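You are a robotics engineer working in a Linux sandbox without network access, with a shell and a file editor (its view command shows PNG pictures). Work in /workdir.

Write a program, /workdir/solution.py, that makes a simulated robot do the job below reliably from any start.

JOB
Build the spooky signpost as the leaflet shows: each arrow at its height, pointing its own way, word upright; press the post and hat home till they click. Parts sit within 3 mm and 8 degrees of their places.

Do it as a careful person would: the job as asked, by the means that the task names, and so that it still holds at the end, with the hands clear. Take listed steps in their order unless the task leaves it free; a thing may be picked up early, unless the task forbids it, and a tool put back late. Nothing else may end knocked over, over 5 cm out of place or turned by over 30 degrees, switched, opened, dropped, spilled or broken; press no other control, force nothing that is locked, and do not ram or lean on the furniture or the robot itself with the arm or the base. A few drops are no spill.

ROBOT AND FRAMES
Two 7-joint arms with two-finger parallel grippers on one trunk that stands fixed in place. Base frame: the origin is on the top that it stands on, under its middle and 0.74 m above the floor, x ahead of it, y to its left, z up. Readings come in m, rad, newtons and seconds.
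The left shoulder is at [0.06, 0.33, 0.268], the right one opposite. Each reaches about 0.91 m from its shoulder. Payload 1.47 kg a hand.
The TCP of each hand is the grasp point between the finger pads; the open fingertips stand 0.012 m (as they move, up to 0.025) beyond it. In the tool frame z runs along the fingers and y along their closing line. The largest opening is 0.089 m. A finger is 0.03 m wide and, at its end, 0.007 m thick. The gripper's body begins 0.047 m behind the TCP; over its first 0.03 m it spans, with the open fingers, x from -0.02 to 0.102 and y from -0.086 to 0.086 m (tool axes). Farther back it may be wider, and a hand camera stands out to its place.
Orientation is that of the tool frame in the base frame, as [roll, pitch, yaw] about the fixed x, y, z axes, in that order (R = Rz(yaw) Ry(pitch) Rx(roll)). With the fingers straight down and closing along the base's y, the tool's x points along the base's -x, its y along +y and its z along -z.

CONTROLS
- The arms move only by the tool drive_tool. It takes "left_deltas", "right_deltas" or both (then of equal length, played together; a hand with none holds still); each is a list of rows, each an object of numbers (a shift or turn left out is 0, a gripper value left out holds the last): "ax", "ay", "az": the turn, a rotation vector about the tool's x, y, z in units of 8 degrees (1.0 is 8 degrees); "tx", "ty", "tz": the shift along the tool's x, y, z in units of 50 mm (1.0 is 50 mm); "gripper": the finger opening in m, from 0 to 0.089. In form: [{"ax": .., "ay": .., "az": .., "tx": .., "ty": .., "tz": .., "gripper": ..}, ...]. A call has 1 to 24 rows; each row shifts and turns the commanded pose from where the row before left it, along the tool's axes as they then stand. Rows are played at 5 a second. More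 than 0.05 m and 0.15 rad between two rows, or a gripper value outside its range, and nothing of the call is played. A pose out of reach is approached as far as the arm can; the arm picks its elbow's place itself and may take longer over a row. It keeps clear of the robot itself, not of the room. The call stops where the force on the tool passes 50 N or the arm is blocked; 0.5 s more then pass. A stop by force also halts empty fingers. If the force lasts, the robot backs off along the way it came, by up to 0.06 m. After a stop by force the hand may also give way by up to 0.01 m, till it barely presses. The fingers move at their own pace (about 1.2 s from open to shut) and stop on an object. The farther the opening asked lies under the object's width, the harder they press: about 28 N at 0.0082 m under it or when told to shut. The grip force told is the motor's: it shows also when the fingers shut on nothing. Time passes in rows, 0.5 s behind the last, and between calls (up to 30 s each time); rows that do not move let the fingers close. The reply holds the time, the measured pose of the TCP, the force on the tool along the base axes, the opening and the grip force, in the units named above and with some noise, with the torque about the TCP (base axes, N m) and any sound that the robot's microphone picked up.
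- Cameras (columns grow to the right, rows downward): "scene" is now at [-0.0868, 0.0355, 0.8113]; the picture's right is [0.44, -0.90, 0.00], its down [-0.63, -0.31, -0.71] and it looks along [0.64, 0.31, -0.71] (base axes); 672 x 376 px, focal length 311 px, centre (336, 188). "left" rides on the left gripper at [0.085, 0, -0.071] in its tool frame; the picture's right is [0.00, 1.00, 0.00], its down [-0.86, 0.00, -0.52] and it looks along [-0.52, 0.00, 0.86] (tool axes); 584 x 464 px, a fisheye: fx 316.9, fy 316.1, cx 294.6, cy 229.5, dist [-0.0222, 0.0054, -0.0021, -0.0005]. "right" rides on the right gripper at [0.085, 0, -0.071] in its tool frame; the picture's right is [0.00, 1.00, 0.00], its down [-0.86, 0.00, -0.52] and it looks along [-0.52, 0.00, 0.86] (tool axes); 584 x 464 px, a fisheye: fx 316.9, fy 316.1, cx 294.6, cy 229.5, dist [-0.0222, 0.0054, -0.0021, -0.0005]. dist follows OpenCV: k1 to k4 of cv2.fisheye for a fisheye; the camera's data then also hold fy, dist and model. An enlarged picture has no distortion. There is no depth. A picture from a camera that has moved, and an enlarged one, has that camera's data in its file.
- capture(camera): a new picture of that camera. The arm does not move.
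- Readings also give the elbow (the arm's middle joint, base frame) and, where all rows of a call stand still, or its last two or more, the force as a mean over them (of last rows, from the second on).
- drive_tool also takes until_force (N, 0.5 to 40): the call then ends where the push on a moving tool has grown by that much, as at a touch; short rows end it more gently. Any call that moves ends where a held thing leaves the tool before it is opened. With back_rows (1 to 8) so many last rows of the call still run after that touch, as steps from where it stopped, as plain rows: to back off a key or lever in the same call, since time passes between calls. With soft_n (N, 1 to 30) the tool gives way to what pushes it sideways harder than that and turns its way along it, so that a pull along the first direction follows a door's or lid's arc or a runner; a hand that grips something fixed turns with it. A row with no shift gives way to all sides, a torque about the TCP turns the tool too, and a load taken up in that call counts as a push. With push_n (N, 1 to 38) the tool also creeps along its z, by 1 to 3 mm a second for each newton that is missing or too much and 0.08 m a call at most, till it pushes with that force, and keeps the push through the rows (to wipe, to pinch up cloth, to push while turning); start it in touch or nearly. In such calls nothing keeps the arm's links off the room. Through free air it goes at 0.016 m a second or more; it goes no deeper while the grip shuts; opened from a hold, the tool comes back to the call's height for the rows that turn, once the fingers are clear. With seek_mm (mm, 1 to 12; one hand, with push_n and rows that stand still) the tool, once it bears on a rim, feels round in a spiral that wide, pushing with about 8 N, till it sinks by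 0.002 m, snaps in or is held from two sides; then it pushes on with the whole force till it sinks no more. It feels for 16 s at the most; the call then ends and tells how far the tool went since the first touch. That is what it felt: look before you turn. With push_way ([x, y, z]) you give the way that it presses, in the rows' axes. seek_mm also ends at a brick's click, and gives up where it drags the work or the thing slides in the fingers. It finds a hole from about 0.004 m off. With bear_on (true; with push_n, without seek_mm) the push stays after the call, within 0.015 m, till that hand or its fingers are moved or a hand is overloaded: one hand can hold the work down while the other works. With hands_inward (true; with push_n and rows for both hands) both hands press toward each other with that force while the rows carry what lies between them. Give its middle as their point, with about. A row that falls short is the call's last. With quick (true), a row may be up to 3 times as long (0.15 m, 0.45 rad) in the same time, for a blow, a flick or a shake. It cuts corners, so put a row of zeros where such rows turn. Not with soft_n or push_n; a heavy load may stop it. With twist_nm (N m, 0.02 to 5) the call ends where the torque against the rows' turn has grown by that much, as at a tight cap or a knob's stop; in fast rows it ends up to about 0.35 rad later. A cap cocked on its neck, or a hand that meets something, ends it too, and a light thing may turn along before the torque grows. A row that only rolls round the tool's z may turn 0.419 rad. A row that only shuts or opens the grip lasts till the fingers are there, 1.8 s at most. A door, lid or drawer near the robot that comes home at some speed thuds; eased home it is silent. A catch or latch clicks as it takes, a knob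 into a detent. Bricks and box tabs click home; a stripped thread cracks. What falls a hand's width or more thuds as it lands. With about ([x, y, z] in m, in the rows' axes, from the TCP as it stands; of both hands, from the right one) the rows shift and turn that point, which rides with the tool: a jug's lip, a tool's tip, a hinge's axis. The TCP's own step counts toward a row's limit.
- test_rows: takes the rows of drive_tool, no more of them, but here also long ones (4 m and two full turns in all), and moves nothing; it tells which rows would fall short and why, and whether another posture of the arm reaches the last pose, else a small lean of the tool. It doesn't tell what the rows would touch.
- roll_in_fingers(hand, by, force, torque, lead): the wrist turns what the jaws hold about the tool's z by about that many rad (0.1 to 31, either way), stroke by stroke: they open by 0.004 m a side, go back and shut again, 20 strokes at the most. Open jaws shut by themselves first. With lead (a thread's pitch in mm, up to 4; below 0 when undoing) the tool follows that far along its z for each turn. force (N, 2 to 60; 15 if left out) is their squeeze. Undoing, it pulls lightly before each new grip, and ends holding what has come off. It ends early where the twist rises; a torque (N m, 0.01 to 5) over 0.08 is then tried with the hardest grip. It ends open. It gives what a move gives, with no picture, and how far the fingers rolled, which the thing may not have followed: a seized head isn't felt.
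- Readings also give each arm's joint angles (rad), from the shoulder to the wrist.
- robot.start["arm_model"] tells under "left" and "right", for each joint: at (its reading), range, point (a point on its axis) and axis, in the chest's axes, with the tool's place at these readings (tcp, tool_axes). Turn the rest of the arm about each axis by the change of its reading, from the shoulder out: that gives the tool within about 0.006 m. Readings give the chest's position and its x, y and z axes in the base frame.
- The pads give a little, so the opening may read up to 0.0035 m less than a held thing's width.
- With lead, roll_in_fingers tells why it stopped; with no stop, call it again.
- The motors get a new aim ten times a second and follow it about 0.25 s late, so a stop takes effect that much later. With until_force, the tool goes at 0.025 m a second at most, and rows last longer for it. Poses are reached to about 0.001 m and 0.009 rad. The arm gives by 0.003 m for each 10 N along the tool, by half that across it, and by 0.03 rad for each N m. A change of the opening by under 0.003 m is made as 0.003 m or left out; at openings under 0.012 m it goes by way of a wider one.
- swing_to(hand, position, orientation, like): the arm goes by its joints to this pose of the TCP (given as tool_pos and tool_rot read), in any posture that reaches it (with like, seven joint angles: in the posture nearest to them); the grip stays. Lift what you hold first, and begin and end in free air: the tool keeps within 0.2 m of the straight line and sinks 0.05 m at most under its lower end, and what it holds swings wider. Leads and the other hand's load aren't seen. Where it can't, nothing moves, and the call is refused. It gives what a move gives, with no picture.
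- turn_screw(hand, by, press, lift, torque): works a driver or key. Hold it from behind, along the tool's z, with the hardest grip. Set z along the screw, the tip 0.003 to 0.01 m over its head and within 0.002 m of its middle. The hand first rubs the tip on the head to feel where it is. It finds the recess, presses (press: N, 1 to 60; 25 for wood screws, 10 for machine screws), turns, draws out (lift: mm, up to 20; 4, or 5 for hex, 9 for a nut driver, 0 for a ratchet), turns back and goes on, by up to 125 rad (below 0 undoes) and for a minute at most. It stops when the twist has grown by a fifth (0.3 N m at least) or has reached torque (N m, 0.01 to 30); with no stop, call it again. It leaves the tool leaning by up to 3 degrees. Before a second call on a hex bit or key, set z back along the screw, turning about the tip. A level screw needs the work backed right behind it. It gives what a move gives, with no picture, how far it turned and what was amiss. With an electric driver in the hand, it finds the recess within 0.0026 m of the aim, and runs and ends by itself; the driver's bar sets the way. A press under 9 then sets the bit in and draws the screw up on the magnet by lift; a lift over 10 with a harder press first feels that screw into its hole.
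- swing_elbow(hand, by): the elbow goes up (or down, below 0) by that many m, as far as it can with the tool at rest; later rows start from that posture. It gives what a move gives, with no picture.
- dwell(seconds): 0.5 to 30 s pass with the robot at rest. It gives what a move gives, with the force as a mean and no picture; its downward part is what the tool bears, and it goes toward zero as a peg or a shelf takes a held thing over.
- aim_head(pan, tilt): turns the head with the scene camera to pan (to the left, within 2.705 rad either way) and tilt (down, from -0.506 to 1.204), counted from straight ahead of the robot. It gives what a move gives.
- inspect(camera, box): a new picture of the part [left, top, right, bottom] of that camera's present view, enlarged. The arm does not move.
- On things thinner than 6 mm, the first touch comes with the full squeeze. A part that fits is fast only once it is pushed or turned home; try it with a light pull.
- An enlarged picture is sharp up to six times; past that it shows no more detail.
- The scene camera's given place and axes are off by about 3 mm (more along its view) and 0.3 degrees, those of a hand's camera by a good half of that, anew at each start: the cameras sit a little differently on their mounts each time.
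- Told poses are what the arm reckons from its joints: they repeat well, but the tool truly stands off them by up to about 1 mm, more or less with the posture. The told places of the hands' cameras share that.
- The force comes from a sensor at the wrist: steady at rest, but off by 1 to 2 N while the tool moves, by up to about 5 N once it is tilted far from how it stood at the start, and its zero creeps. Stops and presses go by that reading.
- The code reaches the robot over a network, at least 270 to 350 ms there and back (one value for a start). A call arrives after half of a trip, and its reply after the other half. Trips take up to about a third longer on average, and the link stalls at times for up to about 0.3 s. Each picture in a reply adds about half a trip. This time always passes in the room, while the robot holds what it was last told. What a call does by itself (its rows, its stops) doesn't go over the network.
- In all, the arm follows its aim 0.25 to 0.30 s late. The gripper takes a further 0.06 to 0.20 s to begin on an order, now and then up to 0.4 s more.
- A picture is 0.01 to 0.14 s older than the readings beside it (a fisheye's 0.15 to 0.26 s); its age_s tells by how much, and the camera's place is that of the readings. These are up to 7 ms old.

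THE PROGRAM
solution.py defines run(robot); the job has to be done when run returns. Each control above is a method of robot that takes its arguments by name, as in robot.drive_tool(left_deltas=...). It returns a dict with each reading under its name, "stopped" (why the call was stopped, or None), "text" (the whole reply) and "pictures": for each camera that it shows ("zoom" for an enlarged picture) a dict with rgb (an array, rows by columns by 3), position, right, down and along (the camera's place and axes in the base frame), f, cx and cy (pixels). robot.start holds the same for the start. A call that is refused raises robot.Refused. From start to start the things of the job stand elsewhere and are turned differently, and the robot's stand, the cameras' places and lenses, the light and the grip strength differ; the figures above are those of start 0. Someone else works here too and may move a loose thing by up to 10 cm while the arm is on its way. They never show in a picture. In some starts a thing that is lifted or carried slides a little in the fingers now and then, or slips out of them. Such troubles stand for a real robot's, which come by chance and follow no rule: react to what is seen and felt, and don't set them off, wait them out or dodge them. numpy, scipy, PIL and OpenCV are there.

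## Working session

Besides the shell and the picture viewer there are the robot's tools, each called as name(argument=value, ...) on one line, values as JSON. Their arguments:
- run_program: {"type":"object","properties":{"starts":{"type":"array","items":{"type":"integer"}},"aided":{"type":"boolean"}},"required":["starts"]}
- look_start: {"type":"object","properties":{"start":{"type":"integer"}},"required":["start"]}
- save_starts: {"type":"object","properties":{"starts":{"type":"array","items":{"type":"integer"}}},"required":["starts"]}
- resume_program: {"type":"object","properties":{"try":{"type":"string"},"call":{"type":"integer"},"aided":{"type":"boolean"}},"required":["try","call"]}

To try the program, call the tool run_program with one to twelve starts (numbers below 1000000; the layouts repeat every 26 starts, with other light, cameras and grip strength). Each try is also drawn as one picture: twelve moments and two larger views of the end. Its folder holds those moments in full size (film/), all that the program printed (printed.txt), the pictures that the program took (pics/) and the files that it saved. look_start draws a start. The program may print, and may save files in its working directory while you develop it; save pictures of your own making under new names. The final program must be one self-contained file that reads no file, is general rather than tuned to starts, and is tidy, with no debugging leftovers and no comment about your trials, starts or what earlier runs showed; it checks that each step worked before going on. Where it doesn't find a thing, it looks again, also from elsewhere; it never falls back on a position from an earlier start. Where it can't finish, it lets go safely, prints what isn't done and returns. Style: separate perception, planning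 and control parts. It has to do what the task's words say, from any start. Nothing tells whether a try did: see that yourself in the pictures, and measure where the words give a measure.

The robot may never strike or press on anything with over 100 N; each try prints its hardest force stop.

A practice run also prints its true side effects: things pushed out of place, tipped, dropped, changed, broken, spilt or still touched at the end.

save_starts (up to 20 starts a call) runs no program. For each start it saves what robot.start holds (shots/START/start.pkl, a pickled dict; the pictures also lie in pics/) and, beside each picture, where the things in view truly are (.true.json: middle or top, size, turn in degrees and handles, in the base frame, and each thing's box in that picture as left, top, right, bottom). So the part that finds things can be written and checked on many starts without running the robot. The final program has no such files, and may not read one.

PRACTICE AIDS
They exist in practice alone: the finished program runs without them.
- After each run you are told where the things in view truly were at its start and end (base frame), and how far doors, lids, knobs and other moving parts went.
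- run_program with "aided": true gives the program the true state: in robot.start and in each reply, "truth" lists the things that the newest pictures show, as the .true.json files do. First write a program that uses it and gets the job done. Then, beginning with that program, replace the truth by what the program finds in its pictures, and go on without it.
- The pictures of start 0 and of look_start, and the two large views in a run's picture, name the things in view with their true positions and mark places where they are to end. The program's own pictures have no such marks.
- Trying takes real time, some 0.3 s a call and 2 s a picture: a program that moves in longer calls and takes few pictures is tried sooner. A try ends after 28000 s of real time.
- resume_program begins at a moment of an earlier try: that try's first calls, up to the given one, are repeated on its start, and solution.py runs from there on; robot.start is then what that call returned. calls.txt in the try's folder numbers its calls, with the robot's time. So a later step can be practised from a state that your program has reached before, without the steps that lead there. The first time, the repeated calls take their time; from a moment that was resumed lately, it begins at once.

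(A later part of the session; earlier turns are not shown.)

```bash
cd /workdir && cat src/30_camera.py src/40_survey.py
```

```text
# ====================================================================================== perception

class Picture:
    """A picture with its camera's pose (x right, y down, z along the view), the hand as it stood and what it held."""

    def __init__(self, rgb, camera, lens, tool=None, opening=0.0, load=()):
        self.rgb, self.camera, self.lens, self.tool, self.opening, self.load = rgb, camera, lens, tool, opening, load
        self._slopes, self._fields = None, {}

    @property
    def eye(self):
        return self.camera[:3, 3]

    def project(self, points):
        local = apply(inverse(self.camera), points)
        flat = local[..., :2] / np.maximum(local[..., 2:], 1e-4)
        if 'dist' in self.lens:
            radius = np.linalg.norm(flat, axis=-1, keepdims=True) + 1e-12
            off_axis = np.arctan(radius)
            flat = flat / radius * off_axis * np.polyval([*self.lens['dist'][::-1], 1], off_axis ** 2)
        return flat * (self.lens['f'], self.lens.get('fy', self.lens['f'])) + (self.lens['cx'], self.lens['cy'])

    def on_level(self, pixel, height):
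        """Where the ray through a pixel of an undistorted picture has this height."""
        flat = (np.asarray(pixel, float) - (self.lens['cx'], self.lens['cy'])) / self.lens['f']
        ray = self.camera[:3, :3] @ (*flat, 1)
        return self.eye + ray * (height - self.eye[2]) / ray[2]

    def scale(self, point):
        """Pixels to the metre at a point."""
        return self.lens['f'] / max(apply(inverse(self.camera), point)[2], 0.02)

    def inside(self, pixels, border=3):
        height, width = self.rgb.shape[:2]
        return np.all((pixels >= border) & (pixels < (width - border, height - border)), -1)

    def slopes(self):
        """Each colour's slope to the right and downward, in units of the picture's grain."""
        if self._slopes is None:
            tone = cv2.GaussianBlur(np.sqrt(self.rgb.astype(np.float32) + 6), (0, 0), 1.1)
            right, down = cv2.Sobel(tone, -1, 1, 0) / 8, cv2.Sobel(tone, -1, 0, 1) / 8
            size = np.sqrt(np.sum(right ** 2 + down ** 2, 2))
            grain = max(np.percentile(size[size > 0], 35), 0.012)
            self._slopes = right / grain, down / grain
        return self._slopes

    def edge_field(self, blur):
        """Strength times cosine and sine of twice the edges' direction, spread over so many pixels."""
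        if blur not in self._fields:
            right, down = self.slopes()
            xx, yy, xy = np.sum(right * right, 2), np.sum(down * down, 2), np.sum(right * down, 2)
            weight = 1 / (xx + yy + 36)
            self._fields[blur] = [cv2.GaussianBlur(part * weight, (0, 0), blur) for part in (xx - yy, 2 * xy)]
        return self._fields[blur]


@dataclass
class Fit:
    """A part's pose as fitted, with the share of its edges that the pictures confirm."""
    pose: np.ndarray
    score: float = 0.0


def sample(image, pixels):
    pixels = np.asarray(pixels, np.float32)
    return cv2.remap(image, pixels[..., 0], pixels[..., 1], cv2.INTER_LINEAR, borderMode=cv2.BORDER_REPLICATE)


def behind_shape(points, eye, shape, place):
    """Which points the shape hides from the eye."""
    back = inverse(place)
    points, eye = apply(back, points), apply(back, eye)
    quads = shape.quads[np.sum(shape.normals * (eye - shape.quads[:, 0]), 1) > 0] - eye
    normals = np.cross(quads[:, 2] - quads[:, 0], quads[:, 3] - quads[:, 1])
    fences = np.cross(quads, np.roll(quads, -1, 1))
    rays = points - eye
    within = np.all((rays @ fences.reshape(-1, 3).T).reshape(len(rays), -1, 4) <= 1e-14, 2)
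    share = np.sum(normals * quads[:, 0], 1) / np.minimum(rays @ normals.T, -1e-15)
    return np.any(within & (share < 1 - 0.4 * MM / np.linalg.norm(rays, axis=1, keepdims=True)), 1)


def behind_hand(points, picture):
    """Which points the fingers or the gripper's body hide."""
    if picture.tool is None:
        return np.zeros(len(points), bool)
    back = inverse(picture.tool)
    eye = apply(back, picture.eye)
    rays = (apply(back, points) - eye)[:, None] + 1e-12
    boxes = hand_boxes(picture.opening)[:BOXES_IN_VIEW]
    first, second = (boxes[:, 0] - 0.6 * MM - eye) / rays, (boxes[:, 1] + 0.6 * MM - eye) / rays
    enter, leave = np.minimum(first, second).max(2), np.maximum(first, second).min(2)
    return np.any((enter < leave) & (enter > 0) & (enter < 1), 1)


def visible(points, picture, things):
    """Which points the picture shows, with the hand and these (shape, pose) things in the way."""
    shown = picture.inside(picture.project(points)) & ~behind_hand(points, picture)
    for shape, place in [*things, *picture.load]:
        if shown.any():
            shown[shown] = ~behind_shape(points[shown], picture.eye, shape, place)
    return shown


def outline(picture, shape, place, others=(), most=260):
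    """Points (in the shape's frame) on the edges that the picture should show, their pixels and their normals."""
    toward = apply(inverse(place), picture.eye) - shape.edge_points
    left, right = np.sum(toward * shape.left_normals, 1) > 0, np.sum(toward * shape.right_normals, 1) > 0
    chosen = np.flatnonzero((left != right) | (left & right & shape.creased))
    chosen = chosen[picture.inside(picture.project(apply(place, shape.edge_points[chosen])))]
    if len(chosen) > most:
        chosen = chosen[np.linspace(0, len(chosen) - 1, most).astype(int)]
    chosen = chosen[visible(apply(place, shape.edge_points[chosen]), picture, [(shape, place), *others])]
    points = shape.edge_points[chosen]
    pixels = picture.project(apply(place, points))
    way = picture.project(apply(place, points + shape.edge_ways[chosen] * MM)) - pixels
    clear = np.linalg.norm(way, axis=1) > 0.3 * MM * picture.scale(apply(place, shape.middle))
    return points[clear], pixels[clear], unit(way[clear, ::-1] * (1, -1))


def find_edges(picture, pixels, normals, span):
    """For each pixel, how far along its normal the likeliest edge lies, and how clear (0 to 1) it is."""
    steps = np.arange(-math.ceil(span) - 1, math.ceil(span) + 1.1, 0.5 if span < 8 else 1.0)
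    line = pixels[:, None] + steps[:, None] * normals[:, None]
    sideways = (normals[:, ::-1] * (1, -1))[:, None]
    right, down = (sum(sample(slope, line + k * sideways) for k in (-2, 0, 2)) / 3 for slope in picture.slopes())
    across = np.linalg.norm(right * normals[:, None, :1] + down * normals[:, None, 1:], axis=2)
    along = np.linalg.norm(right * sideways[..., :1] + down * sideways[..., 1:], axis=2)
    before, size, after = across[:, :-2], across[:, 1:-1], across[:, 2:]
    peaks = (size >= before) & (size > after) & (size > 1.5 * along[:, 1:-1])
    best = np.argmax(peaks * size ** 2 / (size ** 2 + 25) * size ** 0.25 * np.exp(-(steps[1:-1] / span) ** 2), 1)
    before, size, after, peak = (a[np.arange(len(best)), best] for a in (before, size, after, peaks))
    nudge = np.clip((before - after) / np.minimum(2 * (before - 2 * size + after), -1e-9), -0.5, 0.5)
    return steps[1:-1][best] + nudge * (steps[1] - steps[0]), peak * size ** 4 / (size ** 4 + 2.5 ** 4)


def edge_terms(picture, shape, place, others, span):
    """A function of (part's pose, camera's pose) that gives the weighted misfits to the edges found."""
    points, pixels, normals = outline(picture, shape, place, others)
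    if len(points) == 0:
        return lambda part, camera: np.zeros(0), np.zeros(0)
    offsets, clearness = find_edges(picture, pixels, normals, span)
    found = pixels + offsets[:, None] * normals

    def misfit(part, camera):
        return np.sum((picture.project(apply(picture.camera @ inverse(camera) @ part, points)) - found) * normals, 1)
    return misfit, clearness


def robust_step(misfit, weights, loose, centre, span):
    """The parameters that best cancel the misfits; outliers count little, and a prior draws them to centre."""
    count = len(loose)
    base = misfit(np.zeros(count))
    slopes = np.column_stack([(misfit(np.eye(count)[k] * 1e-5) - base) / 1e-5 for k in range(count)])
    prior, step = np.diag(1 / np.square(loose)), np.zeros(count)
    for width in (span, span / 2, span / 3, span / 4):
        left = base + slopes @ step
        width = max(width, 0.6)
        trust = weights / (1 + (left / width) ** 2) ** 2 / (2 * width) ** 2
        step = np.linalg.solve(slopes.T @ (slopes * trust[:, None]) + prior, prior @ centre - slopes.T @ (base * trust))
    return step


def nudged(place, pivot, step):
    return shifted(turned(place, step[3:6], pivot), step[:3])


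def agreement(pictures, shape, place, others=()):
    """The share of the shape's edges that the pictures show where they should be."""
    hits = []
    for picture in pictures:
        _, pixels, normals = outline(picture, shape, place, others)
        if len(pixels):
            allowed = max(1.2, shape.rough * picture.scale(apply(place, shape.middle)))
            offsets, clearness = find_edges(picture, pixels, normals, 1.5 * allowed)
            hits += list(clearness * np.exp(-(offsets / allowed) ** 4))
    return float(np.sum(hits) / max(len(hits), 30))


def refine(pictures, shape, place, loose, others=(), spans=(7, 5, 3.5, 2.2, 1.5, 1.5), anchor=None):
    """Moves a pose till the shape's edges lie on those in the pictures.

    loose tells how far it may stray from the anchor, along and about the base axes. Spans count in the shape's roughness.
    """
    anchor = place if anchor is None else anchor
    for span in spans:
        pivot = apply(place, shape.middle)
        pixels = max(2.0, span * shape.rough * pictures[-1].scale(pivot))
        terms = [edge_terms(picture, shape, place, others, pixels) for picture in pictures]
        centre = np.r_[apply(anchor, shape.middle) - pivot, place[:3, :3] @ turn_between(place, anchor)]

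        def misfit(step):
            moved = nudged(place, pivot, step)
            return np.concatenate([term(moved, picture.camera) for (term, _), picture in zip(terms, pictures)])
        step = robust_step(misfit, np.concatenate([weights for _, weights in terms]), loose, centre, pixels)
        if shape.round:
            step[3:] -= (step[3:] @ place[:3, 2]) * place[:3, 2]
        place = nudged(place, pivot, step)
    return Fit(place, agreement(pictures, shape, place, others))


def slide(picture, shape, place, reach, others=()):
    """Shifts a pose sideways by up to reach, to where its outline matches best."""
    _, pixels, normals = outline(picture, shape, place, others, most=120)
    if len(pixels) < 12:
        return Fit(place, -1.0)
    middle = apply(place, shape.middle)
    scale = picture.scale(middle)
    stride = blur = max(1, round(2.3 * shape.rough * scale), math.ceil(reach * scale / 85))
    steps = np.arange(-int(reach * scale / stride), int(reach * scale / stride) + 1) * stride
    shifts = np.stack(np.meshgrid(steps, steps), -1).reshape(-1, 2)
    cosine, sine = (sample(part, pixels[:, None] + shifts) for part in picture.edge_field(blur))
    match = ((normals[:, 0] ** 2 - normals[:, 1] ** 2) @ cosine + (2 * normals[:, 0] * normals[:, 1]) @ sine)
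    best = np.argmax(match)
    moved = picture.on_level(picture.project(middle) + shifts[best], middle[2])
    return Fit(shifted(place, moved - middle), float(match[best] / max(len(pixels), 30)))


def best_fit(fits):
    return max(fits, key=lambda fit: fit.score)


def likeliest(picture, shape, guesses, reach, others, count):
    """So many of the guessed poses as match best when shifted by up to reach."""
    starts = sorted((slide(picture, shape, guess, reach, others) for guess in guesses), key=lambda fit: -fit.score)
    return [start.pose for start in starts[:count]]


def locate(picture, shape, guesses, reach, loose, others=(), tries=3):
    """The best fit that starts from one of the guessed poses, shifted by up to reach."""
    starts = likeliest(picture, shape, guesses, reach, others, tries)
    return best_fit(refine([picture], shape, start, loose, others) for start in starts)


def from_above(pictures, place, low, high, sharpness=1500):
    """Pictures from one viewpoint merged into one that looks straight down on a rectangle in a pose's frame.

    Later pictures cover earlier ones and take over the first one's exposure. Sharpness is in pixels to the metre.
    """
    last = pictures[-1]
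    eye = apply(inverse(place), last.eye)
    lens = {'f': sharpness * eye[2], 'cx': (eye[0] - low[0]) * sharpness, 'cy': (high[1] - eye[1]) * sharpness}
    xs, ys = np.meshgrid(np.arange(low[0], high[0], 1 / sharpness), np.arange(high[1], low[1], -1 / sharpness))
    points = apply(place, np.stack([xs, ys, np.zeros_like(xs)], -1))
    first = merged = sample(pictures[0].rgb, pictures[0].project(points)).astype(np.float32)
    for picture in pictures[1:]:
        pixels = picture.project(points)
        share = np.clip(np.minimum(pixels, np.array(picture.rgb.shape[1::-1]) - pixels).min(-1) / 25 - 0.1, 0, 1)
        if share.max() == 1:
            tile = sample(picture.rgb, pixels).astype(np.float32)
            tile *= np.median((first[share == 1] + 1) / (tile[share == 1] + 1), 0)
            merged = merged + (tile - merged) * share[..., None]
    camera = frame(last.eye, place[:3, 0], -Z)
    return Picture(merged.clip(0, 255).astype(np.uint8), camera, lens, last.tool, last.opening, last.load)


def silhouette(picture, things):
    """A mask of the pixels that these (shape, pose) things cover."""
    mask = np.zeros(picture.rgb.shape[:2], np.uint8)
    for shape, place in things:
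        for quad in picture.project(apply(place, shape.quads)):
            cv2.fillConvexPoly(mask, np.round(quad.clip(-9999, 9999)).astype(np.int32), 1)
    return mask > 0


# How far a fitted pose may stray from its guess, along and about the base axes.
SHIFTED = np.array([0.01, 0.01, 1e-5, 1e-4, 1e-4, 0.01])
FLAT = np.array([0.01, 0.01, 1e-4, 1e-3, 1e-3, 0.2])
LYING = np.array([0.01, 0.01, 2e-4, 0.03, 0.03, 0.2])
FREE = np.array([0.01, 0.01, 0.003, 0.2, 0.2, 0.2])
THREADED = np.array([4e-4, 4e-4, 0.005, 0.05, 0.05, 0.05])
SURE, CLEAR = 0.5, 0.8


def plainer(plain, other):
    """The plain fit, unless the other one is clearly better."""
    return other if other.score > plain.score + 0.04 else plain


def locate_lying(picture, scene, shape, guesses, reach, others, enough=CLEAR):
    """The best fit of a part that lies as guessed or, if that does not fit well enough, aslant."""
    starts = likeliest(picture, shape, guesses, reach, others, 4)
    fit = best_fit(refine([picture], shape, start, LYING, others) for start in starts)
    if fit.score > enough:
        return fit
    leanings = [fit.pose] + [leaning for start in (fit.pose, *starts[:2]) for leaning in scene.leanings(shape, start)]
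    return plainer(fit, locate(picture, shape, leanings, 7 * MM, FREE, others, tries=5))


def seen_spins(kind):
    """Turns about a part's axis that may change its looks but not its fitting."""
    return tipped(0, 15, 30, axis=Z) if kind is PUMPKINS else tipped(0)


def locate_loose(picture, scene, part):
    """The best fit of a loose part near where it was last seen, in whichever way it rests."""
    kind, others = part.kind, scene.things(part)
    fit = locate_lying(picture, scene, kind.shape, [part.pose @ spin for spin in seen_spins(kind)], 10 * MM, others)
    spot = apply(part.pose, kind.shape.middle)
    for rest in kind.rests:
        if fit.score < 0.7:
            guesses = [scene.resting(kind.shape, pose(turn=Z * turn) @ rest, spot) for turn in kind.headings(rest)]
            fit = plainer(fit, locate_lying(picture, scene, kind.shape, guesses, 14 * MM, others))
    return plainer(fit, refine([picture], kind.shape, fit.pose, FREE, others))


def locate_again(earlier, picture, shape, place, others):
    """The pose that fits a new picture as well as an earlier one; None if the part is no longer there."""
    alone = locate(picture, shape, [place], 7 * MM, FREE, others)
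    if alone.score < SURE:
        return None
    both = plainer(refine([earlier, picture], shape, place, LYING, others),
                   refine([earlier, picture], shape, alone.pose, FREE, others))
    return both.pose if np.linalg.norm(apply(both.pose - alone.pose, shape.middle)) < 3 * MM else alone.pose


def locate_held(picture, shape, expected, others=()):
    """A held part's pose in the tool frame; it may have slid or turned between the pads."""
    back = inverse(picture.tool)
    view = Picture(picture.rgb, back @ picture.camera, picture.lens, np.eye(4), picture.opening)
    others = [(other, back @ place) for other, place in others]
    firm = refine([view], shape, expected, np.array([0.5 * MM, 0.3 * MM, 0.2 * MM, 0.01, 0.01, 0.01]), others)
    pivot = Z * (fingertip(picture.opening) - 8 * MM)
    turns = (0, -4, 4, -8, 8) if firm.score > 0.7 else np.arange(-45, 46, 1.5 if shape.long else 5)
    guesses = [shifted(turned(expected, Y * turn * DEG, pivot), Z * depth * MM)
               for turn in turns for depth in ((0,) if firm.score > 0.7 else (0, 5))]
    loose = np.array([5 * MM, 0.5 * MM, 4 * MM, 0.05, 0.2, 0.03])
    return plainer(firm, locate(view, shape, guesses, 10 * MM, loose, others, tries=4))


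def finger_offset(picture):
    """How far the middle between the fingers lies off the tool's axis, by their mirror symmetry."""
    ys, zs = np.meshgrid(np.arange(-300, 301) * 0.1 * MM, np.arange(-15, 20) * MM)
    faces = picture.project(apply(picture.tool, np.stack([np.full_like(ys, 16 * MM), ys, zs], -1)))
    slopes = np.tanh(sample(picture.slopes()[0], faces).mean(2) / 8)
    mirrored = sum(np.convolve(row, row)[540:661] for row in slopes)
    return (np.argmin(mirrored) - 60) * 0.05 * MM


def word_lead(picture, word, place):
    """By how much an arrow's word matches better upright than on its head; about 0 where it can't be read."""
    side = np.sign(apply(inverse(place), picture.eye)[1])
    xs, zs = np.meshgrid(42 - side * np.arange(-28, 28, 0.25), np.arange(20, 0, -0.25))
    face = apply(place, np.stack([xs, np.full_like(xs, side * 2.4), zs], -1) * MM)
    seen = cv2.GaussianBlur(np.log(sample(picture.rgb, picture.project(face)) + np.float32(5)).mean(2), (0, 0), 1.5)
    letters = cv2.putText(np.zeros((120, 600), np.uint8), word.text, (10, 95), cv2.FONT_HERSHEY_TRIPLEX, 3, 255, 3)
    left, top, width, height = cv2.boundingRect(letters)
    letters = cv2.resize(letters[top:top + height, left:left + width], (int(4 * word.width), int(4 * word.height)),
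                         interpolation=cv2.INTER_AREA)
    letters = cv2.GaussianBlur(np.pad(letters, 4).astype(np.float32), (0, 0), 2) * (-1 if word.dark else 1)
    upright, inverted = (cv2.matchTemplate(seen, way, cv2.TM_CCOEFF_NORMED).max() for way in (letters, cv2.flip(letters, -1)))
    return upright - inverted if max(upright, inverted) > 0.45 else 0.0


def flipped(arrow):
    """The pose of an arrow turned over, which leaves its outline as it is."""
    return arrow @ turned(np.eye(4), X * math.pi, ARROW.middle)


def find_board(picture):
    """The mat with its leaflet, wherever it lies under the camera."""
    below = pose(picture.eye * (1, 1, 0))
    view = from_above([picture], below, (-0.5, -0.5), (0.5, 0.5), sharpness=600)
    starts = likeliest(view, BOARD, [below @ turn for turn in tipped(*range(0, 360, 4), axis=Z)], 0.3, (), 8)
    return locate(view, BOARD, starts, 0.02, FLAT * (9, 9, 1, 1, 1, 1), tries=8)


def calibrate(pictures, base, others):
    """The error of the camera's mount and the base's pose that fit pictures of the base from several sides."""
    told, error = [picture.camera for picture in pictures], np.zeros(6)
    loose = np.r_[[2 * MM] * 3, [0.2 * DEG] * 3, FLAT]
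    for span in (4, 2.5, 1.5, 1, 0.6, 0.4, 0.3, 0.3):
        pixels = max(2.0, span * MM * pictures[0].scale(base[:3, 3]))
        terms = [edge_terms(picture, BASE, base, others, pixels) for picture in pictures]

        def misfit(step):
            mount, moved = pose(*(error + step[:6]).reshape(2, 3)), nudged(base, base[:3, 3], step[6:])
            return np.concatenate([term(moved, camera @ mount) for (term, _), camera in zip(terms, told)])
        step = robust_step(misfit, np.concatenate([w for _, w in terms]), loose, np.r_[-error, np.zeros(6)], pixels)
        error, base = error + step[:6], nudged(base, base[:3, 3], step[6:])
        for picture, camera in zip(pictures, told):
            picture.camera = camera @ pose(*error.reshape(2, 3))
    return pose(*error.reshape(2, 3)), Fit(base, min(agreement([picture], BASE, base, others) for picture in pictures))


# Logarithms of red over green and of blue over green, their leeway, and the least and most brightness; the mat is 0.
COLOURS = {'green': (-0.45, -0.55, 0.3, -1.4, 0.6), 'purple': (0.4, 0.7, 0.35, -1.4, 0.6),
           'orange': (0.62, -0.55, 0.29, -1.4, 0.6), 'yellow': (0.22, -1.05, 0.35, -1.4, 0.6),
           'tan': (0.23, -0.2, 0.16, -0.8, 1.0), 'white': (0.09, -0.02, 0.1, 0.15, 1.2),
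           'black': (0.06, 0.07, 0.13, -3.0, -0.5), 'brown': (0.34, -0.24, 0.16, -2.2, -0.45),
           'moss': (-0.11, -0.19, 0.1, -1.4, -0.1)}


class Survey:
    """A picture from above, squared with the board, in which things are found by colour and told by their edges."""

    def __init__(self, picture, scene):
        self.picture, self.scene = picture, scene
        self.scale = picture.scale(scene.board[:3, 3])
        tone = np.log(cv2.GaussianBlur(picture.rgb.astype(np.float32), (0, 0), 0.8) + 4)
        mat = apply(scene.board, np.stack(np.meshgrid(np.linspace(-0.22, 0.22, 40), np.linspace(-0.19, 0.11, 40), MAT_TOP),
                                          -1).reshape(-1, 3))
        tone -= np.median(sample(tone, picture.project(mat[visible(mat, picture, [])])[None])[0], 0)
        front = picture.project(apply(scene.board, Y * TABLE_FRONT))[1]
        self.on_table = np.arange(len(tone))[:, None] < front
        self.red, self.blue, self.brightness = tone[..., 0] - tone[..., 1], tone[..., 2] - tone[..., 1], tone.mean(2)

    def likeness(self, colour):
        red, blue, leeway, darkest, brightest = COLOURS[colour]
        near = np.exp(-(((self.red - red) ** 2 + (self.blue - blue) ** 2) / leeway ** 2) ** 2)
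        return (near * (self.brightness > darkest) * (self.brightness < brightest) * self.on_table).astype(np.float32)

    def seeds(self, colour, shape, known):
        """The peaks and pixels of the likeliest patches of a colour that no known thing but the base covers."""
        sizes = np.sort(shape.high - shape.low) * self.scale
        covered = silhouette(self.picture, [thing for thing in [*known, *self.picture.load] if thing[0] is not BASE])
        weight = self.likeness(colour) * (cv2.dilate(covered.astype(np.uint8), np.ones((5, 5))) == 0)
        if colour == 'tan':
            wall = cv2.getStructuringElement(cv2.MORPH_ELLIPSE, (int(12 * MM * self.scale) | 1,) * 2)
            weight *= np.clip(2.5 * cv2.morphologyEx(self.brightness, cv2.MORPH_TOPHAT, wall) - 0.2, 0, 1)
        smooth = cv2.GaussianBlur(weight, (0, 0), 1.5 * MM * self.scale)
        _, patches, facts, _ = cv2.connectedComponentsWithStats((smooth > 0.2).astype(np.uint8))
        weight *= (patches > 0) & (facts[patches, cv2.CC_STAT_AREA] < (3 * sizes[1] * sizes[2] if shape.long else np.inf))
        heap = cv2.GaussianBlur(weight, (0, 0), sizes[1] / 3)
        while heap.max() > 0.03:
            peak = cv2.minMaxLoc(heap)[3]
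            pixels = np.argwhere(weight > 0)
            patch = patches == patches[tuple(pixels[np.argmin(np.linalg.norm(pixels - peak[::-1], axis=1))])]
            yield np.array(peak, float), np.argwhere(patch)[:, ::-1]
            if shape.long:
                heap = cv2.GaussianBlur(np.multiply(weight, ~patch, out=weight), (0, 0), sizes[1] / 3)
            else:
                cv2.circle(heap, peak, int(0.9 * sizes[1]), 0, -1)

    def guesses(self, kind, rest, peak, pixels):
        """Poses in one way of resting that could give this patch."""
        extent = np.ptp(apply(rest, kind.shape.cloud), axis=0)
        height = self.scene.ground(self.picture.on_level(peak, BASE_TOP)) + extent[2] / 2
        spot, turns = self.picture.on_level(peak, height), kind.headings(rest)
        if extent[0] > 0.08:
            middle, sides, slope = cv2.minAreaRect(pixels.astype(np.float32))
            slope = slope * DEG + (sides[1] > sides[0]) * math.pi / 2
            spot = self.picture.on_level(middle, height)
            way = self.picture.on_level(np.add(middle, (math.cos(slope), math.sin(slope))), height) - spot
            turns = math.atan2(way[1], way[0]) + np.add.outer((0, 180), np.arange(-12, 13, 4)).ravel() * DEG
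        return [self.scene.resting(kind.shape, pose(turn=Z * turn) @ rest, spot) for turn in turns]

    def find(self, kind, colour, known, count=1):
        """Fits of up to so many things of a kind and colour, apart from the known things."""
        shape, likeness, fits = kind.shape, self.likeness(colour), []
        for peak, pixels in itertools.islice(self.seeds(colour, shape, known), count + 5):
            fit = Fit(None, -1)
            for rest in kind.rests:
                if fit.score < 0.7:
                    guesses = self.guesses(kind, rest, peak, pixels)
                    other = locate_lying(self.picture, self.scene, shape, guesses, 10 * MM, known, enough=0.7)
                    fit = best_fit([fit, Fit(other.pose, other.score * (1 if rest is kind.rests[0] else 0.9))])
            covered = silhouette(self.picture, [(shape, fit.pose)])
            fit.score *= min(1, 2.5 * likeness[covered].sum() / max(covered.sum(), 1))
            fit.score *= self.picture.inside(self.picture.project(apply(fit.pose, shape.cloud))).mean()
            if fit.score > 0.4:
                fits.append(fit)
            if len(distinct([fit for fit in fits if fit.score > 0.58], shape)) == count:
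                break
        return distinct(fits, shape)[:count]

    def note_signpost(self):
        """Finds the base with what has been fitted to it, where it was or else by its colour."""
        scene, fittings = self.scene, [(BOARD_FITTINGS, self.scene.board)]
        if scene.base is None:
            scene.base = next((level(fit.pose, MAT_TOP) for fit in self.find(BASES, 'moss', fittings)), None)
            return
        middle = apply(scene.base, Z * BASE_TOP)
        group = Group(scene.signpost(), middle)
        fit = locate(self.picture, group, [np.eye(4)], 10 * MM, FLAT, fittings)
        if fit.score < 0.6:
            guesses = [turned(np.eye(4), Z * turn * DEG, middle) for turn in range(-60, 61, 5)]
            fit = best_fit([fit, locate(self.picture, group, guesses, 0.12, FLAT, fittings, tries=6)])
        if fit.score > 0.45:
            scene.move_signpost(level(fit.pose, 0))

    def note_loose_parts(self):
        """Finds the parts that are still to be fitted; of like ones, the nearest to the base comes first."""
        scene = self.scene
        if scene.base is None:
            return
        known = [(BOARD_FITTINGS, scene.board), *scene.signpost()]
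        loose = [part for part in scene.parts if not part.done and part is not scene.held]
        for kind, colour in dict.fromkeys((part.kind, part.colour) for part in loose):
            alike = [part for part in loose if part.colour == colour]
            fits = []
            if kind is POSTS:
                fit = locate(self.picture, POST, [scene.board @ HOLDER], 6 * MM, LYING, known)
                fits = [fit] if fit.score > 0.4 else []
            fits = fits or self.find(kind, colour, known, len(alike))
            unseen = [Fit(part.pose) for part in alike if part.pose is not None
                      and visible(apply(part.pose, kind.shape.cloud[::20]), self.picture, known).mean() < 0.7]
            places = [fit.pose for fit in distinct(fits + unseen, kind.shape)[:len(alike)]]
            for part, place in itertools.zip_longest(alike, sorted(places, key=lambda place: distance(place, scene.base))):
                part.pose = place
            known += [(kind.shape, place) for place in places]


def distinct(fits, shape):
    """The fits, best first, without those that lie where a better one does."""
    kept = []
    for fit in sorted(fits, key=lambda fit: -fit.score):
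        if all(np.linalg.norm(apply(fit.pose - other.pose, shape.middle)) > 15 * MM for other in kept):
            kept.append(fit)
    return kept
```

```bash
cd /workdir && cat src/50_space.py src/60_grips.py
```

```text
# ======================================================================================== planning

class Trouble(Exception):
    """A step did not work out."""


class Slipped(Trouble):
    """The held part has left the fingers."""


class Hopeless(Trouble):
    """A step did not work out, and trying again would not help."""


SHOULDER = np.array([0.06, 0.33, 0.268])
UPPER_ARM, FOREARM, WRIST_OFFSET, WRIST_TO_TCP, ARM_RADIUS = 0.2977, 0.3512, 0.076, 0.247, 0.05
CAMERA_AT = np.array([0.085, 0, -0.071])


def posture(tools):
    """Elbow, wrist, the last joint's angle and the wrist's bend for tool poses, with the elbow up."""
    along, position = tools[..., :3, 2], tools[..., :3, 3]
    knuckle = position - WRIST_TO_TCP * along
    elbow = SHOULDER + UPPER_ARM * Z
    for _ in range(4):
        inward = unit(elbow - knuckle - dot(elbow - knuckle, along)[..., None] * along)
        wrist = knuckle + WRIST_OFFSET * inward
        span = np.linalg.norm(wrist - SHOULDER, axis=-1, keepdims=True)
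        outward = (wrist - SHOULDER) / span
        ahead = np.minimum((UPPER_ARM ** 2 - FOREARM ** 2 + span ** 2) / (2 * span), UPPER_ARM)
        elbow = (SHOULDER + ahead * outward
                 + np.sqrt(np.maximum(UPPER_ARM ** 2 - ahead ** 2, 0)) * unit(Z - outward[..., 2:] * outward))
    roll = np.arctan2(-dot(inward, tools[..., :3, 1]), -dot(inward, tools[..., :3, 0]))
    return elbow, wrist, roll, np.arccos(np.clip(dot(unit(wrist - elbow), along), -1, 1))


def arm_line(tool):
    """Points along the arm's middle, with the housings that stand out to its left."""
    elbow, wrist, _, _ = posture(tool)
    elbow_side, wrist_side = 0.09 * unit(np.cross(Z, wrist - SHOULDER)), 0.065 * unit(np.cross(wrist - elbow, tool[:3, 2]))
    bend, forearm = elbow + 0.4 * (wrist - elbow), elbow + 0.7 * (wrist - elbow)
    stops = [apply(tool, -Z * 0.2), apply(tool, -Z * WRIST_TO_TCP), wrist, wrist + wrist_side, forearm, bend,
             bend + elbow_side, elbow + elbow_side, elbow, SHOULDER]
    return np.concatenate([np.linspace(a, b, 4) for a, b in zip(stops, stops[1:])])


def strain(tools):
    """A cost that grows near the arm's limits and is infinite beyond them."""
    _, wrist, roll, bend = posture(tools)
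    span = np.linalg.norm(wrist - SHOULDER, axis=-1)
    spares = np.stack([(UPPER_ARM + FOREARM - 0.008 - span) / 0.03, (span - 0.2) / 0.05,
                       (165 * DEG - np.abs(roll)) / (25 * DEG), (140 * DEG - bend) / (20 * DEG),
                       (bend - 12 * DEG) / (15 * DEG)])
    return np.where(spares.min(0) < 0, np.inf, 2 * np.sum(np.maximum(1 - spares, 0) ** 2, 0))


def downward(position, heading, lean=(0, 0, 0)):
    """The tool pose that points down with its x axis along a heading, then turned by a rotation vector."""
    return pose(position, lean) @ frame((0, 0, 0), (math.cos(heading), math.sin(heading), 0), -Z)


def heading_and_lean(tool):
    lean = swing(-Z, tool[:3, 2])
    x_axis = pose(turn=-lean)[:3, :3] @ tool[:3, 0]
    return math.atan2(x_axis[1], x_axis[0]), lean


def bearing(point):
    return math.atan2(point[1] - SHOULDER[1], point[0] - SHOULDER[0])


def tilt(tools):
    return np.arccos(np.clip(-tools[..., 2, 2], -1, 1))


def sweep(start, end, step=0.03):
    """Poses along a straight line, turning the way that keeps the last joint within its range."""
    (first, first_lean), (last, last_lean) = heading_and_lean(start), heading_and_lean(end)
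    expected = posture(end)[2] - posture(start)[2] + bearing(end[:3, 3]) - bearing(start[:3, 3])
    turn = expected + wrap(last - first - expected)
    count = math.ceil(max(distance(start, end) / step, (abs(turn) + np.linalg.norm(last_lean - first_lean)) / 0.14, 1))
    return [downward(start[:3, 3] * (1 - s) + end[:3, 3] * s, first + turn * s, first_lean * (1 - s) + last_lean * s)
            for s in np.arange(1, count + 1) / count]


def sweep_through(stops, step):
    return [tool for a, b in zip(stops, stops[1:]) for tool in sweep(a, b, step)]


def backed(tool, length):
    return tool @ pose(-Z * length)


def box_corners(boxes):
    return np.concatenate([boxes[:, picks, (0, 1, 2)] for picks in itertools.product((0, 1), repeat=3)])


def hand_gap(tool, opening, points):
    """How far the hand stays from these points."""
    local = apply(inverse(tool), points)
    local = local[np.all((local > (-0.08, -0.115, -0.2)) & (local < (0.135, 0.115, 0.05)), 1)]
    if len(local) == 0:
        return 0.025
    boxes = hand_boxes(opening)
    outside = np.maximum(boxes[:, None, 0] - local, local - boxes[:, None, 1]).clip(0)
    return min(0.025, math.sqrt(dot(outside, outside).min()))


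def squeeze_cost(gap, least, ample):
    return np.inf if gap < least else 2 * max(0, (ample - gap) / (ample - least)) ** 2


class Space:
    """The room that the hand, what it holds and the arm have among the things, with one part left out."""

    def __init__(self, scene, without=None):
        self.scene, self.without = scene, without
        self.points = np.concatenate([[-Z]] + [apply(place, shape.cloud) for shape, place in scene.things(without)])
        self.tree = cKDTree(self.points)
        self.load = [apply(place, shape.cloud[::3]) for shape, place in scene.load(np.eye(4))]

    def above_ground(self, tools, opening):
        corners = box_corners(hand_boxes(opening))
        corners = np.swapaxes(tools[..., :3, :3] @ corners.T, -1, -2) + tools[..., None, :3, 3]
        return np.min(corners[..., 2] - self.scene.ground(corners, border=4 * MM), -1)

    def arm_gap(self, tool):
        points = arm_line(tool)
        things = self.tree.query(points, distance_upper_bound=0.12)[0].min()
        return min(min(things, points[:, 2].min()) - ARM_RADIUS, self.wall_gap(points))

    def wall_gap(self, points):
        return WALL - apply(inverse(self.scene.board), points)[:, 1].max() - ARM_RADIUS

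    def raised(self, tool, height):
        """The pose lifted to a height, and shifted if the arm would not reach it there or would come near the wall."""
        tool = shifted(tool, Z * max(0, height - tool[2, 3]))
        for _ in range(60):
            outward = posture(tool)[1] - SHOULDER
            if np.linalg.norm(outward) > UPPER_ARM + FOREARM - 0.01:
                tool = shifted(tool, -0.005 * unit(outward) * (1, 1, 0.2))
            elif self.wall_gap(arm_line(tool)) < 0.025:
                tool = shifted(tool, 0.005 * unit(outward * (1, 1, 0)))
            else:
                break
        return tool

    def part_gap(self, points):
        return min(self.tree.query(points, distance_upper_bound=0.025)[0].min(), points[:, 2].min() - MAT_TOP)

    def gap(self, tool, opening):
        """The least distance of hand and arm from the things; the ground is not counted."""
        return min(hand_gap(tool, opening, self.points), self.arm_gap(tool))

    def free_gap(self, tool, opening):
        """The same in free air, with the ground and with what the hand holds."""
        return min(self.gap(tool, opening), self.above_ground(tool, opening),
                   *(self.part_gap(apply(tool, points)) for points in self.load))

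    def courses(self, start, end):
        """Lists of stops from start to end, the better ones first; a load stays low for as long as it can."""
        if self.load and end[2, 3] > start[2, 3] + 0.05:
            way = (end - start)[:3, 3] * (1, 1, 0)
            for short, rise in itertools.product(np.arange(0.06, np.linalg.norm(way) - 0.02, 0.025), (0, 0.03)):
                low = shifted(end, start[:3, 3] - end[:3, 3] + way - short * unit(way) + Z * rise)
                if np.isfinite(strain(low)):
                    yield [start, shifted(start, Z * rise), low, self.raised(low, end[2, 3]), end]
        yield [start, end]
        lowest = min(start[2, 3], end[2, 3])
        for height in np.arange(lowest + 0.02, max(lowest, 0.42) + 0.03, 0.04):
            yield [start, self.raised(start, height), self.raised(end, height), end]

    def route(self, start, end, opening):
        """Poses that lead from start to end through free air."""
        wanted = min(0.02, *(self.free_gap(tool, opening) - MM for tool in (start, end)))
        best, best_spare = None, -0.012
        for stops in self.courses(start, end):
            spare = np.inf
            for tool in stops[2:-1] + sweep_through(stops, 0.015):
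                near_end = min(distance(tool, start), distance(tool, end))
                spare = min(spare, self.free_gap(tool, opening) - min(0.02, wanted + near_end / 8))
                if spare <= best_spare:
                    break
            if spare > best_spare:
                best, best_spare = stops, spare
            if spare >= 0:
                break
        if best is None:
            raise Trouble('there is no clear way')
        return sweep_through(best, 0.02 if self.load else 0.03)

    def viewpoint(self, point, slant, range_, near, opening, subject=None, face=None, used=(), heading=None):
        """A tool pose whose camera sees a point from this range and this angle off the vertical.

        It is near the given pose or heading and unlike the used ones. Few of the subject's points are hidden from it,
        and it does not see a face with the given normal edge on.
        """
        things, best, least = self.scene.things(self.without), None, np.inf
        for turn, off_axis, farther in itertools.product(np.arange(24) * 15 * DEG, (30 * DEG, 12 * DEG), (1, 1.35)):
            tool = downward((0, 0, 0), turn) @ pose(turn=Y * (off_axis - slant))
            sight = np.array([-math.sin(off_axis), 0, math.cos(off_axis)])
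            tool = shifted(tool, point - apply(tool, CAMERA_AT + sight * range_ * farther))
            cost = strain(tool) + 3 * (farther - 1) + abs(off_axis - slant)
            cost += (0.3 * abs(posture(tool)[2] - posture(near)[2]) if heading is None else 3 * abs(wrap(turn - heading)))
            cost += sum(4 * max(0, 1 - abs(wrap(turn - heading_and_lean(other)[0]))) for other in used)
            if face is not None:
                cost += 12 * max(0, 0.35 - abs(tool[:3, :3] @ sight @ face))
            if cost >= least or self.free_gap(tool, opening) < 0.018:
                continue
            cost += squeeze_cost(self.arm_gap(tool), 0, 0.06)
            if subject is not None:
                cost += 5 * np.mean(np.any([behind_shape(subject, apply(tool, CAMERA_AT), *thing) for thing in things], 0))
            if cost < least:
                best, least = tool, cost
        if best is None:
            raise Trouble('there is no room to look')
        return best


HOVER, LIFT = 55 * MM, 10 * MM
SLIDE_COST = 1 / (25 * MM)


@dataclass
class Grip:
    """The tool's pose in a part's frame and the part's width there."""
    tool: np.ndarray
    width: float
    cost: float = 0.0


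@dataclass
class Target:
    """Where a part may be let go: poses with their costs, the straight way down to them and the most it may slide."""
    poses: np.ndarray
    costs: np.ndarray
    entry: float
    slide: float = 0.0
    final: bool = False
    tilt_cost: float = 1.0


@dataclass
class Pick:
    """The part's pose, its grip, the tool's pose for it and the opening on the way there."""
    part: np.ndarray
    grip: Grip
    tool: np.ndarray
    opening: float


@dataclass
class Place:
    """The part's pose and how far above it the fingers let go."""
    part: np.ndarray
    slide: float
    target: Target


def hand_view(tool, opening):
    """A stand-in for the picture that the hand would take."""
    return Picture(None, tool @ pose(CAMERA_AT), None, tool, opening)


@functools.cache
def grips_of(kind):
    """The grips whose pads cover enough of a pinch and leave the camera a view of the part's lower end."""
    grips = []
    socket = kind.shape.cloud[np.linalg.norm(kind.shape.cloud, axis=1) < 20 * MM][::10]
    for pinch, pitch in itertools.product(kind.pinches, np.arange(0, 360, 10) * DEG):
        approach = pose(turn=pinch.axis * pitch)[:3, :3] @ np.cross(pinch.axis, X)
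        touched = np.array(list(itertools.product(np.linspace(-1, 1, 7), repeat=3))) * pinch.half_size
        for side in (1, -1)[:1 + kind.symmetry % 2]:
            centred = frame(np.array(pinch.middle) * MM, np.cross(side * pinch.axis, approach), approach)
            local = touched @ centred[:3, :3]
            for offset, inset in itertools.product((0, -6, 6, -10, 10, -12, 12), (1, 2.2, 3.4, 5.5, 8.3, 12, 18)):
                to_side, to_tip = 16 - np.abs(local[:, 0] + offset), inset - local[:, 2]
                share = np.mean((to_side > 0.5) & (to_tip > 0.5) & (to_side + to_tip > 3.5))
                if share > 0.4:
                    tool = centred @ pose((-offset * MM, 0, inset * MM - fingertip(pinch.width * MM)))
                    cost = pinch.cost + 2 * (1 - share) + abs(offset) / 30 + 0.5 * max(0, 1 - inset / 12)
                    if behind_hand(socket, hand_view(tool, pinch.width * MM)).mean() < 0.5:
                        grips.append(Grip(tool, pinch.width * MM, cost))
    return grips


def seat_target(scene, part):
    poses = np.array([scene.goal(part) @ spin for spin in part.kind.spins])
    slide = 0 if part.clicks else max(0, part.entry - 16 * MM)
    return Target(poses, np.zeros(len(poses)), part.entry, slide, final=True, tilt_cost=3 if part.clicks else 0.7)


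def layover_target(space, part):
    """Places on the freest spot of the mat."""
    scene = space.scene
    spots = apply(scene.board, [(u, v, 0.02) for u in np.arange(-0.17, 0.18, 0.02) for v in np.arange(-0.15, 0.03, 0.02)])
    room = np.minimum(space.tree.query(spots)[0], 0.1) - np.abs(np.linalg.norm(spots - SHOULDER, axis=1) - 0.53) / 6
    options = [(scene.resting(part.shape, heading @ turn, spots[np.argmax(room)]), cost)
               for turn, cost in part.kind.layovers for heading in tipped(*range(0, 360, 20), axis=Z)]
    options = [(place, cost) for place, cost in options
               if space.tree.query(apply(place, part.shape.cloud))[0].min() > 6 * MM] or options
    return Target(np.array([place for place, _ in options]), np.array([cost for _, cost in options]), 15 * MM)


def pose_costs(space, tools, opening, tilt_cost=1.0):
    """What reach, tilt and the ground make of tool poses."""
    costs = np.full(tools.shape[:-2], np.inf)
    usable = tilt(tools) < 75 * DEG
    usable[usable] = space.above_ground(tools[usable], opening) > 1.3 * MM
    costs[usable] = strain(tools[usable]) + tilt_cost * (tilt(tools[usable]) / (30 * DEG)) ** 2
    return costs


def cheapest(bounds, judge, enough=0.4, below=np.inf):
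    """The (cost, result) that is about the cheapest; judge(index, limit) never gives less than the index's bound."""
    best = (below, None)
    for index in np.argsort(bounds, kind='stable'):
        if bounds[index] + enough >= best[0]:
            break
        cost, result = judge(index, best[0])
        if cost < best[0]:
            best = (cost, result)
    return best if best[1] is not None else (np.inf, None)


def released(width):
    return width + 9 * MM


def plan_place(space, grip, target, below=np.inf):
    """The cost and the best way of bringing a gripped part to a target."""
    tools = target.poses @ grip.tool
    bounds = target.costs + pose_costs(space, tools, grip.width, target.tilt_cost)
    opened = released(grip.width)
    slides = np.arange(0, target.slide + MM, 5 * MM)
    if target.slide:
        post = apply(target.poses[0], np.outer(np.linspace(0, target.entry, 40), Z))
        slides = list(itertools.dropwhile(
            lambda slide: hand_gap(shifted(tools[0], Z * slide), grip.width, post) < 10 * MM, slides))
    bounds += slides[0] * SLIDE_COST if len(slides) else np.inf

    def judge(index, limit):
        def above(height):
            return shifted(tools[index], Z * height)

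        def gap_at(height):
            return min(hand_gap(above(height), opening, space.points) for opening in (grip.width, opened))

        slide = next((slide for slide in slides if bounds[index] + (slide - slides[0]) * SLIDE_COST < limit
                      and gap_at(slide) > (3 * MM if slide else MM)), None)
        if slide is None:
            return np.inf, None
        top = above(target.entry + 25 * MM)
        way = [gap_at(height) for height in np.arange(slide + 6 * MM, target.entry + 15 * MM, 12 * MM)]
        way += [hand_gap(backed(above(slide), length * MM), opened, space.points) for length in (8, 20, 40)]
        cost = bounds[index] + (slide - slides[0]) * SLIDE_COST + strain(top) + squeeze_cost(min(way), 2.5 * MM, 5 * MM)
        cost += squeeze_cost(min(space.arm_gap(above(slide)), space.arm_gap(top)), 5 * MM, 30 * MM)
        return cost, Place(target.poses[index], slide, target)
    return cheapest(bounds, judge, below=below)


def lifted(tool, height):
    """The two poses by which a gripped part is taken away."""
    up = shifted(tool, Z * height)
    return up, backed(up, HOVER - LIFT)


def judge_pick(space, part, place, grip, tool, lift):
    """The cost of the room round a pick, and the pick."""
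    own = apply(place, part.shape.cloud)
    if hand_gap(place @ grip.tool, grip.width + 3 * MM, own) < 0.9 * MM:
        return np.inf, None
    sideways = abs(math.sin(angle(tool[:3, 1], (place @ grip.tool)[:3, 1]))) * 40 * MM
    best = (np.inf, None)
    for room, cost in ((16 * MM, 0), (8 * MM, 0.8)):
        opening = grip.width + room + sideways
        gap = hand_gap(tool, opening, space.points)
        if gap < 2.5 * MM or best[0] <= cost or space.above_ground(tool, opening) < MM:
            continue
        way = [backed(tool, length) for length in (0, 12 * MM, 30 * MM, HOVER)]
        if min(hand_gap(step, opening, own) for step in way) < 0.9 * MM:
            continue
        gap = min(gap, *(hand_gap(step, opening, space.points) for step in way[1:]),
                  *(hand_gap(step, grip.width, space.points) for step in lifted(tool, lift)))
        cost += squeeze_cost(gap, 2.5 * MM, 12 * MM)
        if cost < best[0]:
            best = (cost, Pick(place, grip, tool, opening))
    if best[1] is None:
        return best
    return best[0] + strain(backed(tool, HOVER)) + squeeze_cost(space.arm_gap(tool), 5 * MM, 30 * MM), best[1]


def plan_pick(space, part, target, lift, leans=(0,), near=None):
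    """The best pick, if any, from which the part can be brought to the target.

    A lean tips the tool sideways to reach farther; near is a tool pose to stay close to.
    """
    grips = grips_of(part.kind)
    places = np.array([part.pose @ spin for spin in part.kind.spins for _ in leans])
    tips = np.array([turned(np.eye(4), X * lean * DEG, Z * 0.017) for _ in part.kind.spins for lean in leans])
    in_part = np.array([grip.tool for grip in grips])[:, None]
    tools = places @ in_part @ tips
    pick_bounds, place_bounds = np.zeros(tools.shape[:2]), np.zeros(len(grips))
    for width in {grip.width for grip in grips}:
        these = np.array([grip.width == width for grip in grips])
        pick_bounds[these] = pose_costs(space, tools[these], width) + np.tile(np.abs(leans) / 8, part.kind.symmetry)
        these &= np.isfinite(pick_bounds).any(1)
        costs = pose_costs(space, target.poses @ in_part[these], width, target.tilt_cost)
        place_bounds[these] = np.min(costs + target.costs, 1)
    if near is not None:
        pick_bounds += 0.5 * np.linalg.norm(tools[..., :3, :3] - near[:3, :3], axis=(2, 3)).clip(0, 1.5)

    def judge(index, limit):
        grip = grips[index]
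        limit -= grip.cost
        place_cost, _ = plan_place(space, grip, target, below=limit - pick_bounds[index].min())
        if place_cost == np.inf:
            return np.inf, None

        def judge_spin(spin, _):
            cost, pick = judge_pick(space, part, places[spin], grip, tools[index, spin], lift)
            return cost + pick_bounds[index, spin], pick
        pick_cost, pick = cheapest(pick_bounds[index], judge_spin, 0.2, limit - place_cost)
        return grip.cost + pick_cost + place_cost, pick
    return cheapest(np.array([grip.cost for grip in grips]) + pick_bounds.min(1) + place_bounds, judge)[1]


def choose_pick(scene, part, near=None):
    """A pick that leads to the part's seat, else one that leads to a better place on the mat."""
    space, leans = Space(scene, part), (0, -10, 10, -20, 20, -30, 30)
    seat, lift = seat_target(scene, part), scene.lift(part)
    pick = plan_pick(space, part, seat, lift, near=near) or plan_pick(space, part, seat, lift, leans, near)
    pick = pick or plan_pick(space, part, layover_target(space, part), lift, leans, near)
    if pick is None:
        raise Trouble('there is no way to grip it')
    return pick


def plan_delivery(scene, to_seat):
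    """The best way to the seat for the held part, if that is asked for and there is one, else to a place on the mat."""
    space = Space(scene)
    place = plan_place(space, scene.grip, seat_target(scene, scene.held))[1] if to_seat else None
    place = place or plan_place(space, scene.grip, layover_target(space, scene.held))[1]
    if place is None:
        raise Trouble('there is no way to put it down')
    return place


def standoff(scene, place):
    """A tool pose near the start of the way down, from which the camera sees past the held part to where it goes."""
    space, width = Space(scene), scene.grip.width
    mouth = apply(place.part, [(x, y, place.target.entry - z) for x in (-6 * MM, 6 * MM) for y in (-6 * MM, 6 * MM)
                               for z in (0, 8 * MM)])

    def cost(tool):
        view = hand_view(tool, width)
        hidden = behind_hand(mouth, view) | behind_shape(mouth, view.eye, *scene.load(tool)[0])
        return 4 * hidden.mean() + strain(tool) + squeeze_cost(space.free_gap(tool, width), 6 * MM, 18 * MM)
    above = shifted(place.part @ scene.grip.tool, Z * (place.target.entry + 22 * MM))
    shifts = [np.zeros(3)] + [turn[:3, 0] * size * MM for turn in tipped(*range(0, 360, 45), axis=Z) for size in (15, 30)]
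    return min((shifted(above, shift) for shift in shifts), key=lambda tool: cost(tool) + distance(tool, above) / 0.06)


def way_out(space, tool, opening):
    """Poses that take the open hand away from the things till there is room to open it wide."""
    path = []
    while len(path) < 40 and space.free_gap(tool, WIDE_OPEN) < 20 * MM:
        ways = (-tool[:3, 2], Z, unit(Z - tool[:3, 2]))
        tool = max((shifted(tool, way * 8 * MM) for way in ways),
                   key=lambda step: min(hand_gap(step, opening, space.points), 3 * MM))
        path.append(tool)
    return path
```

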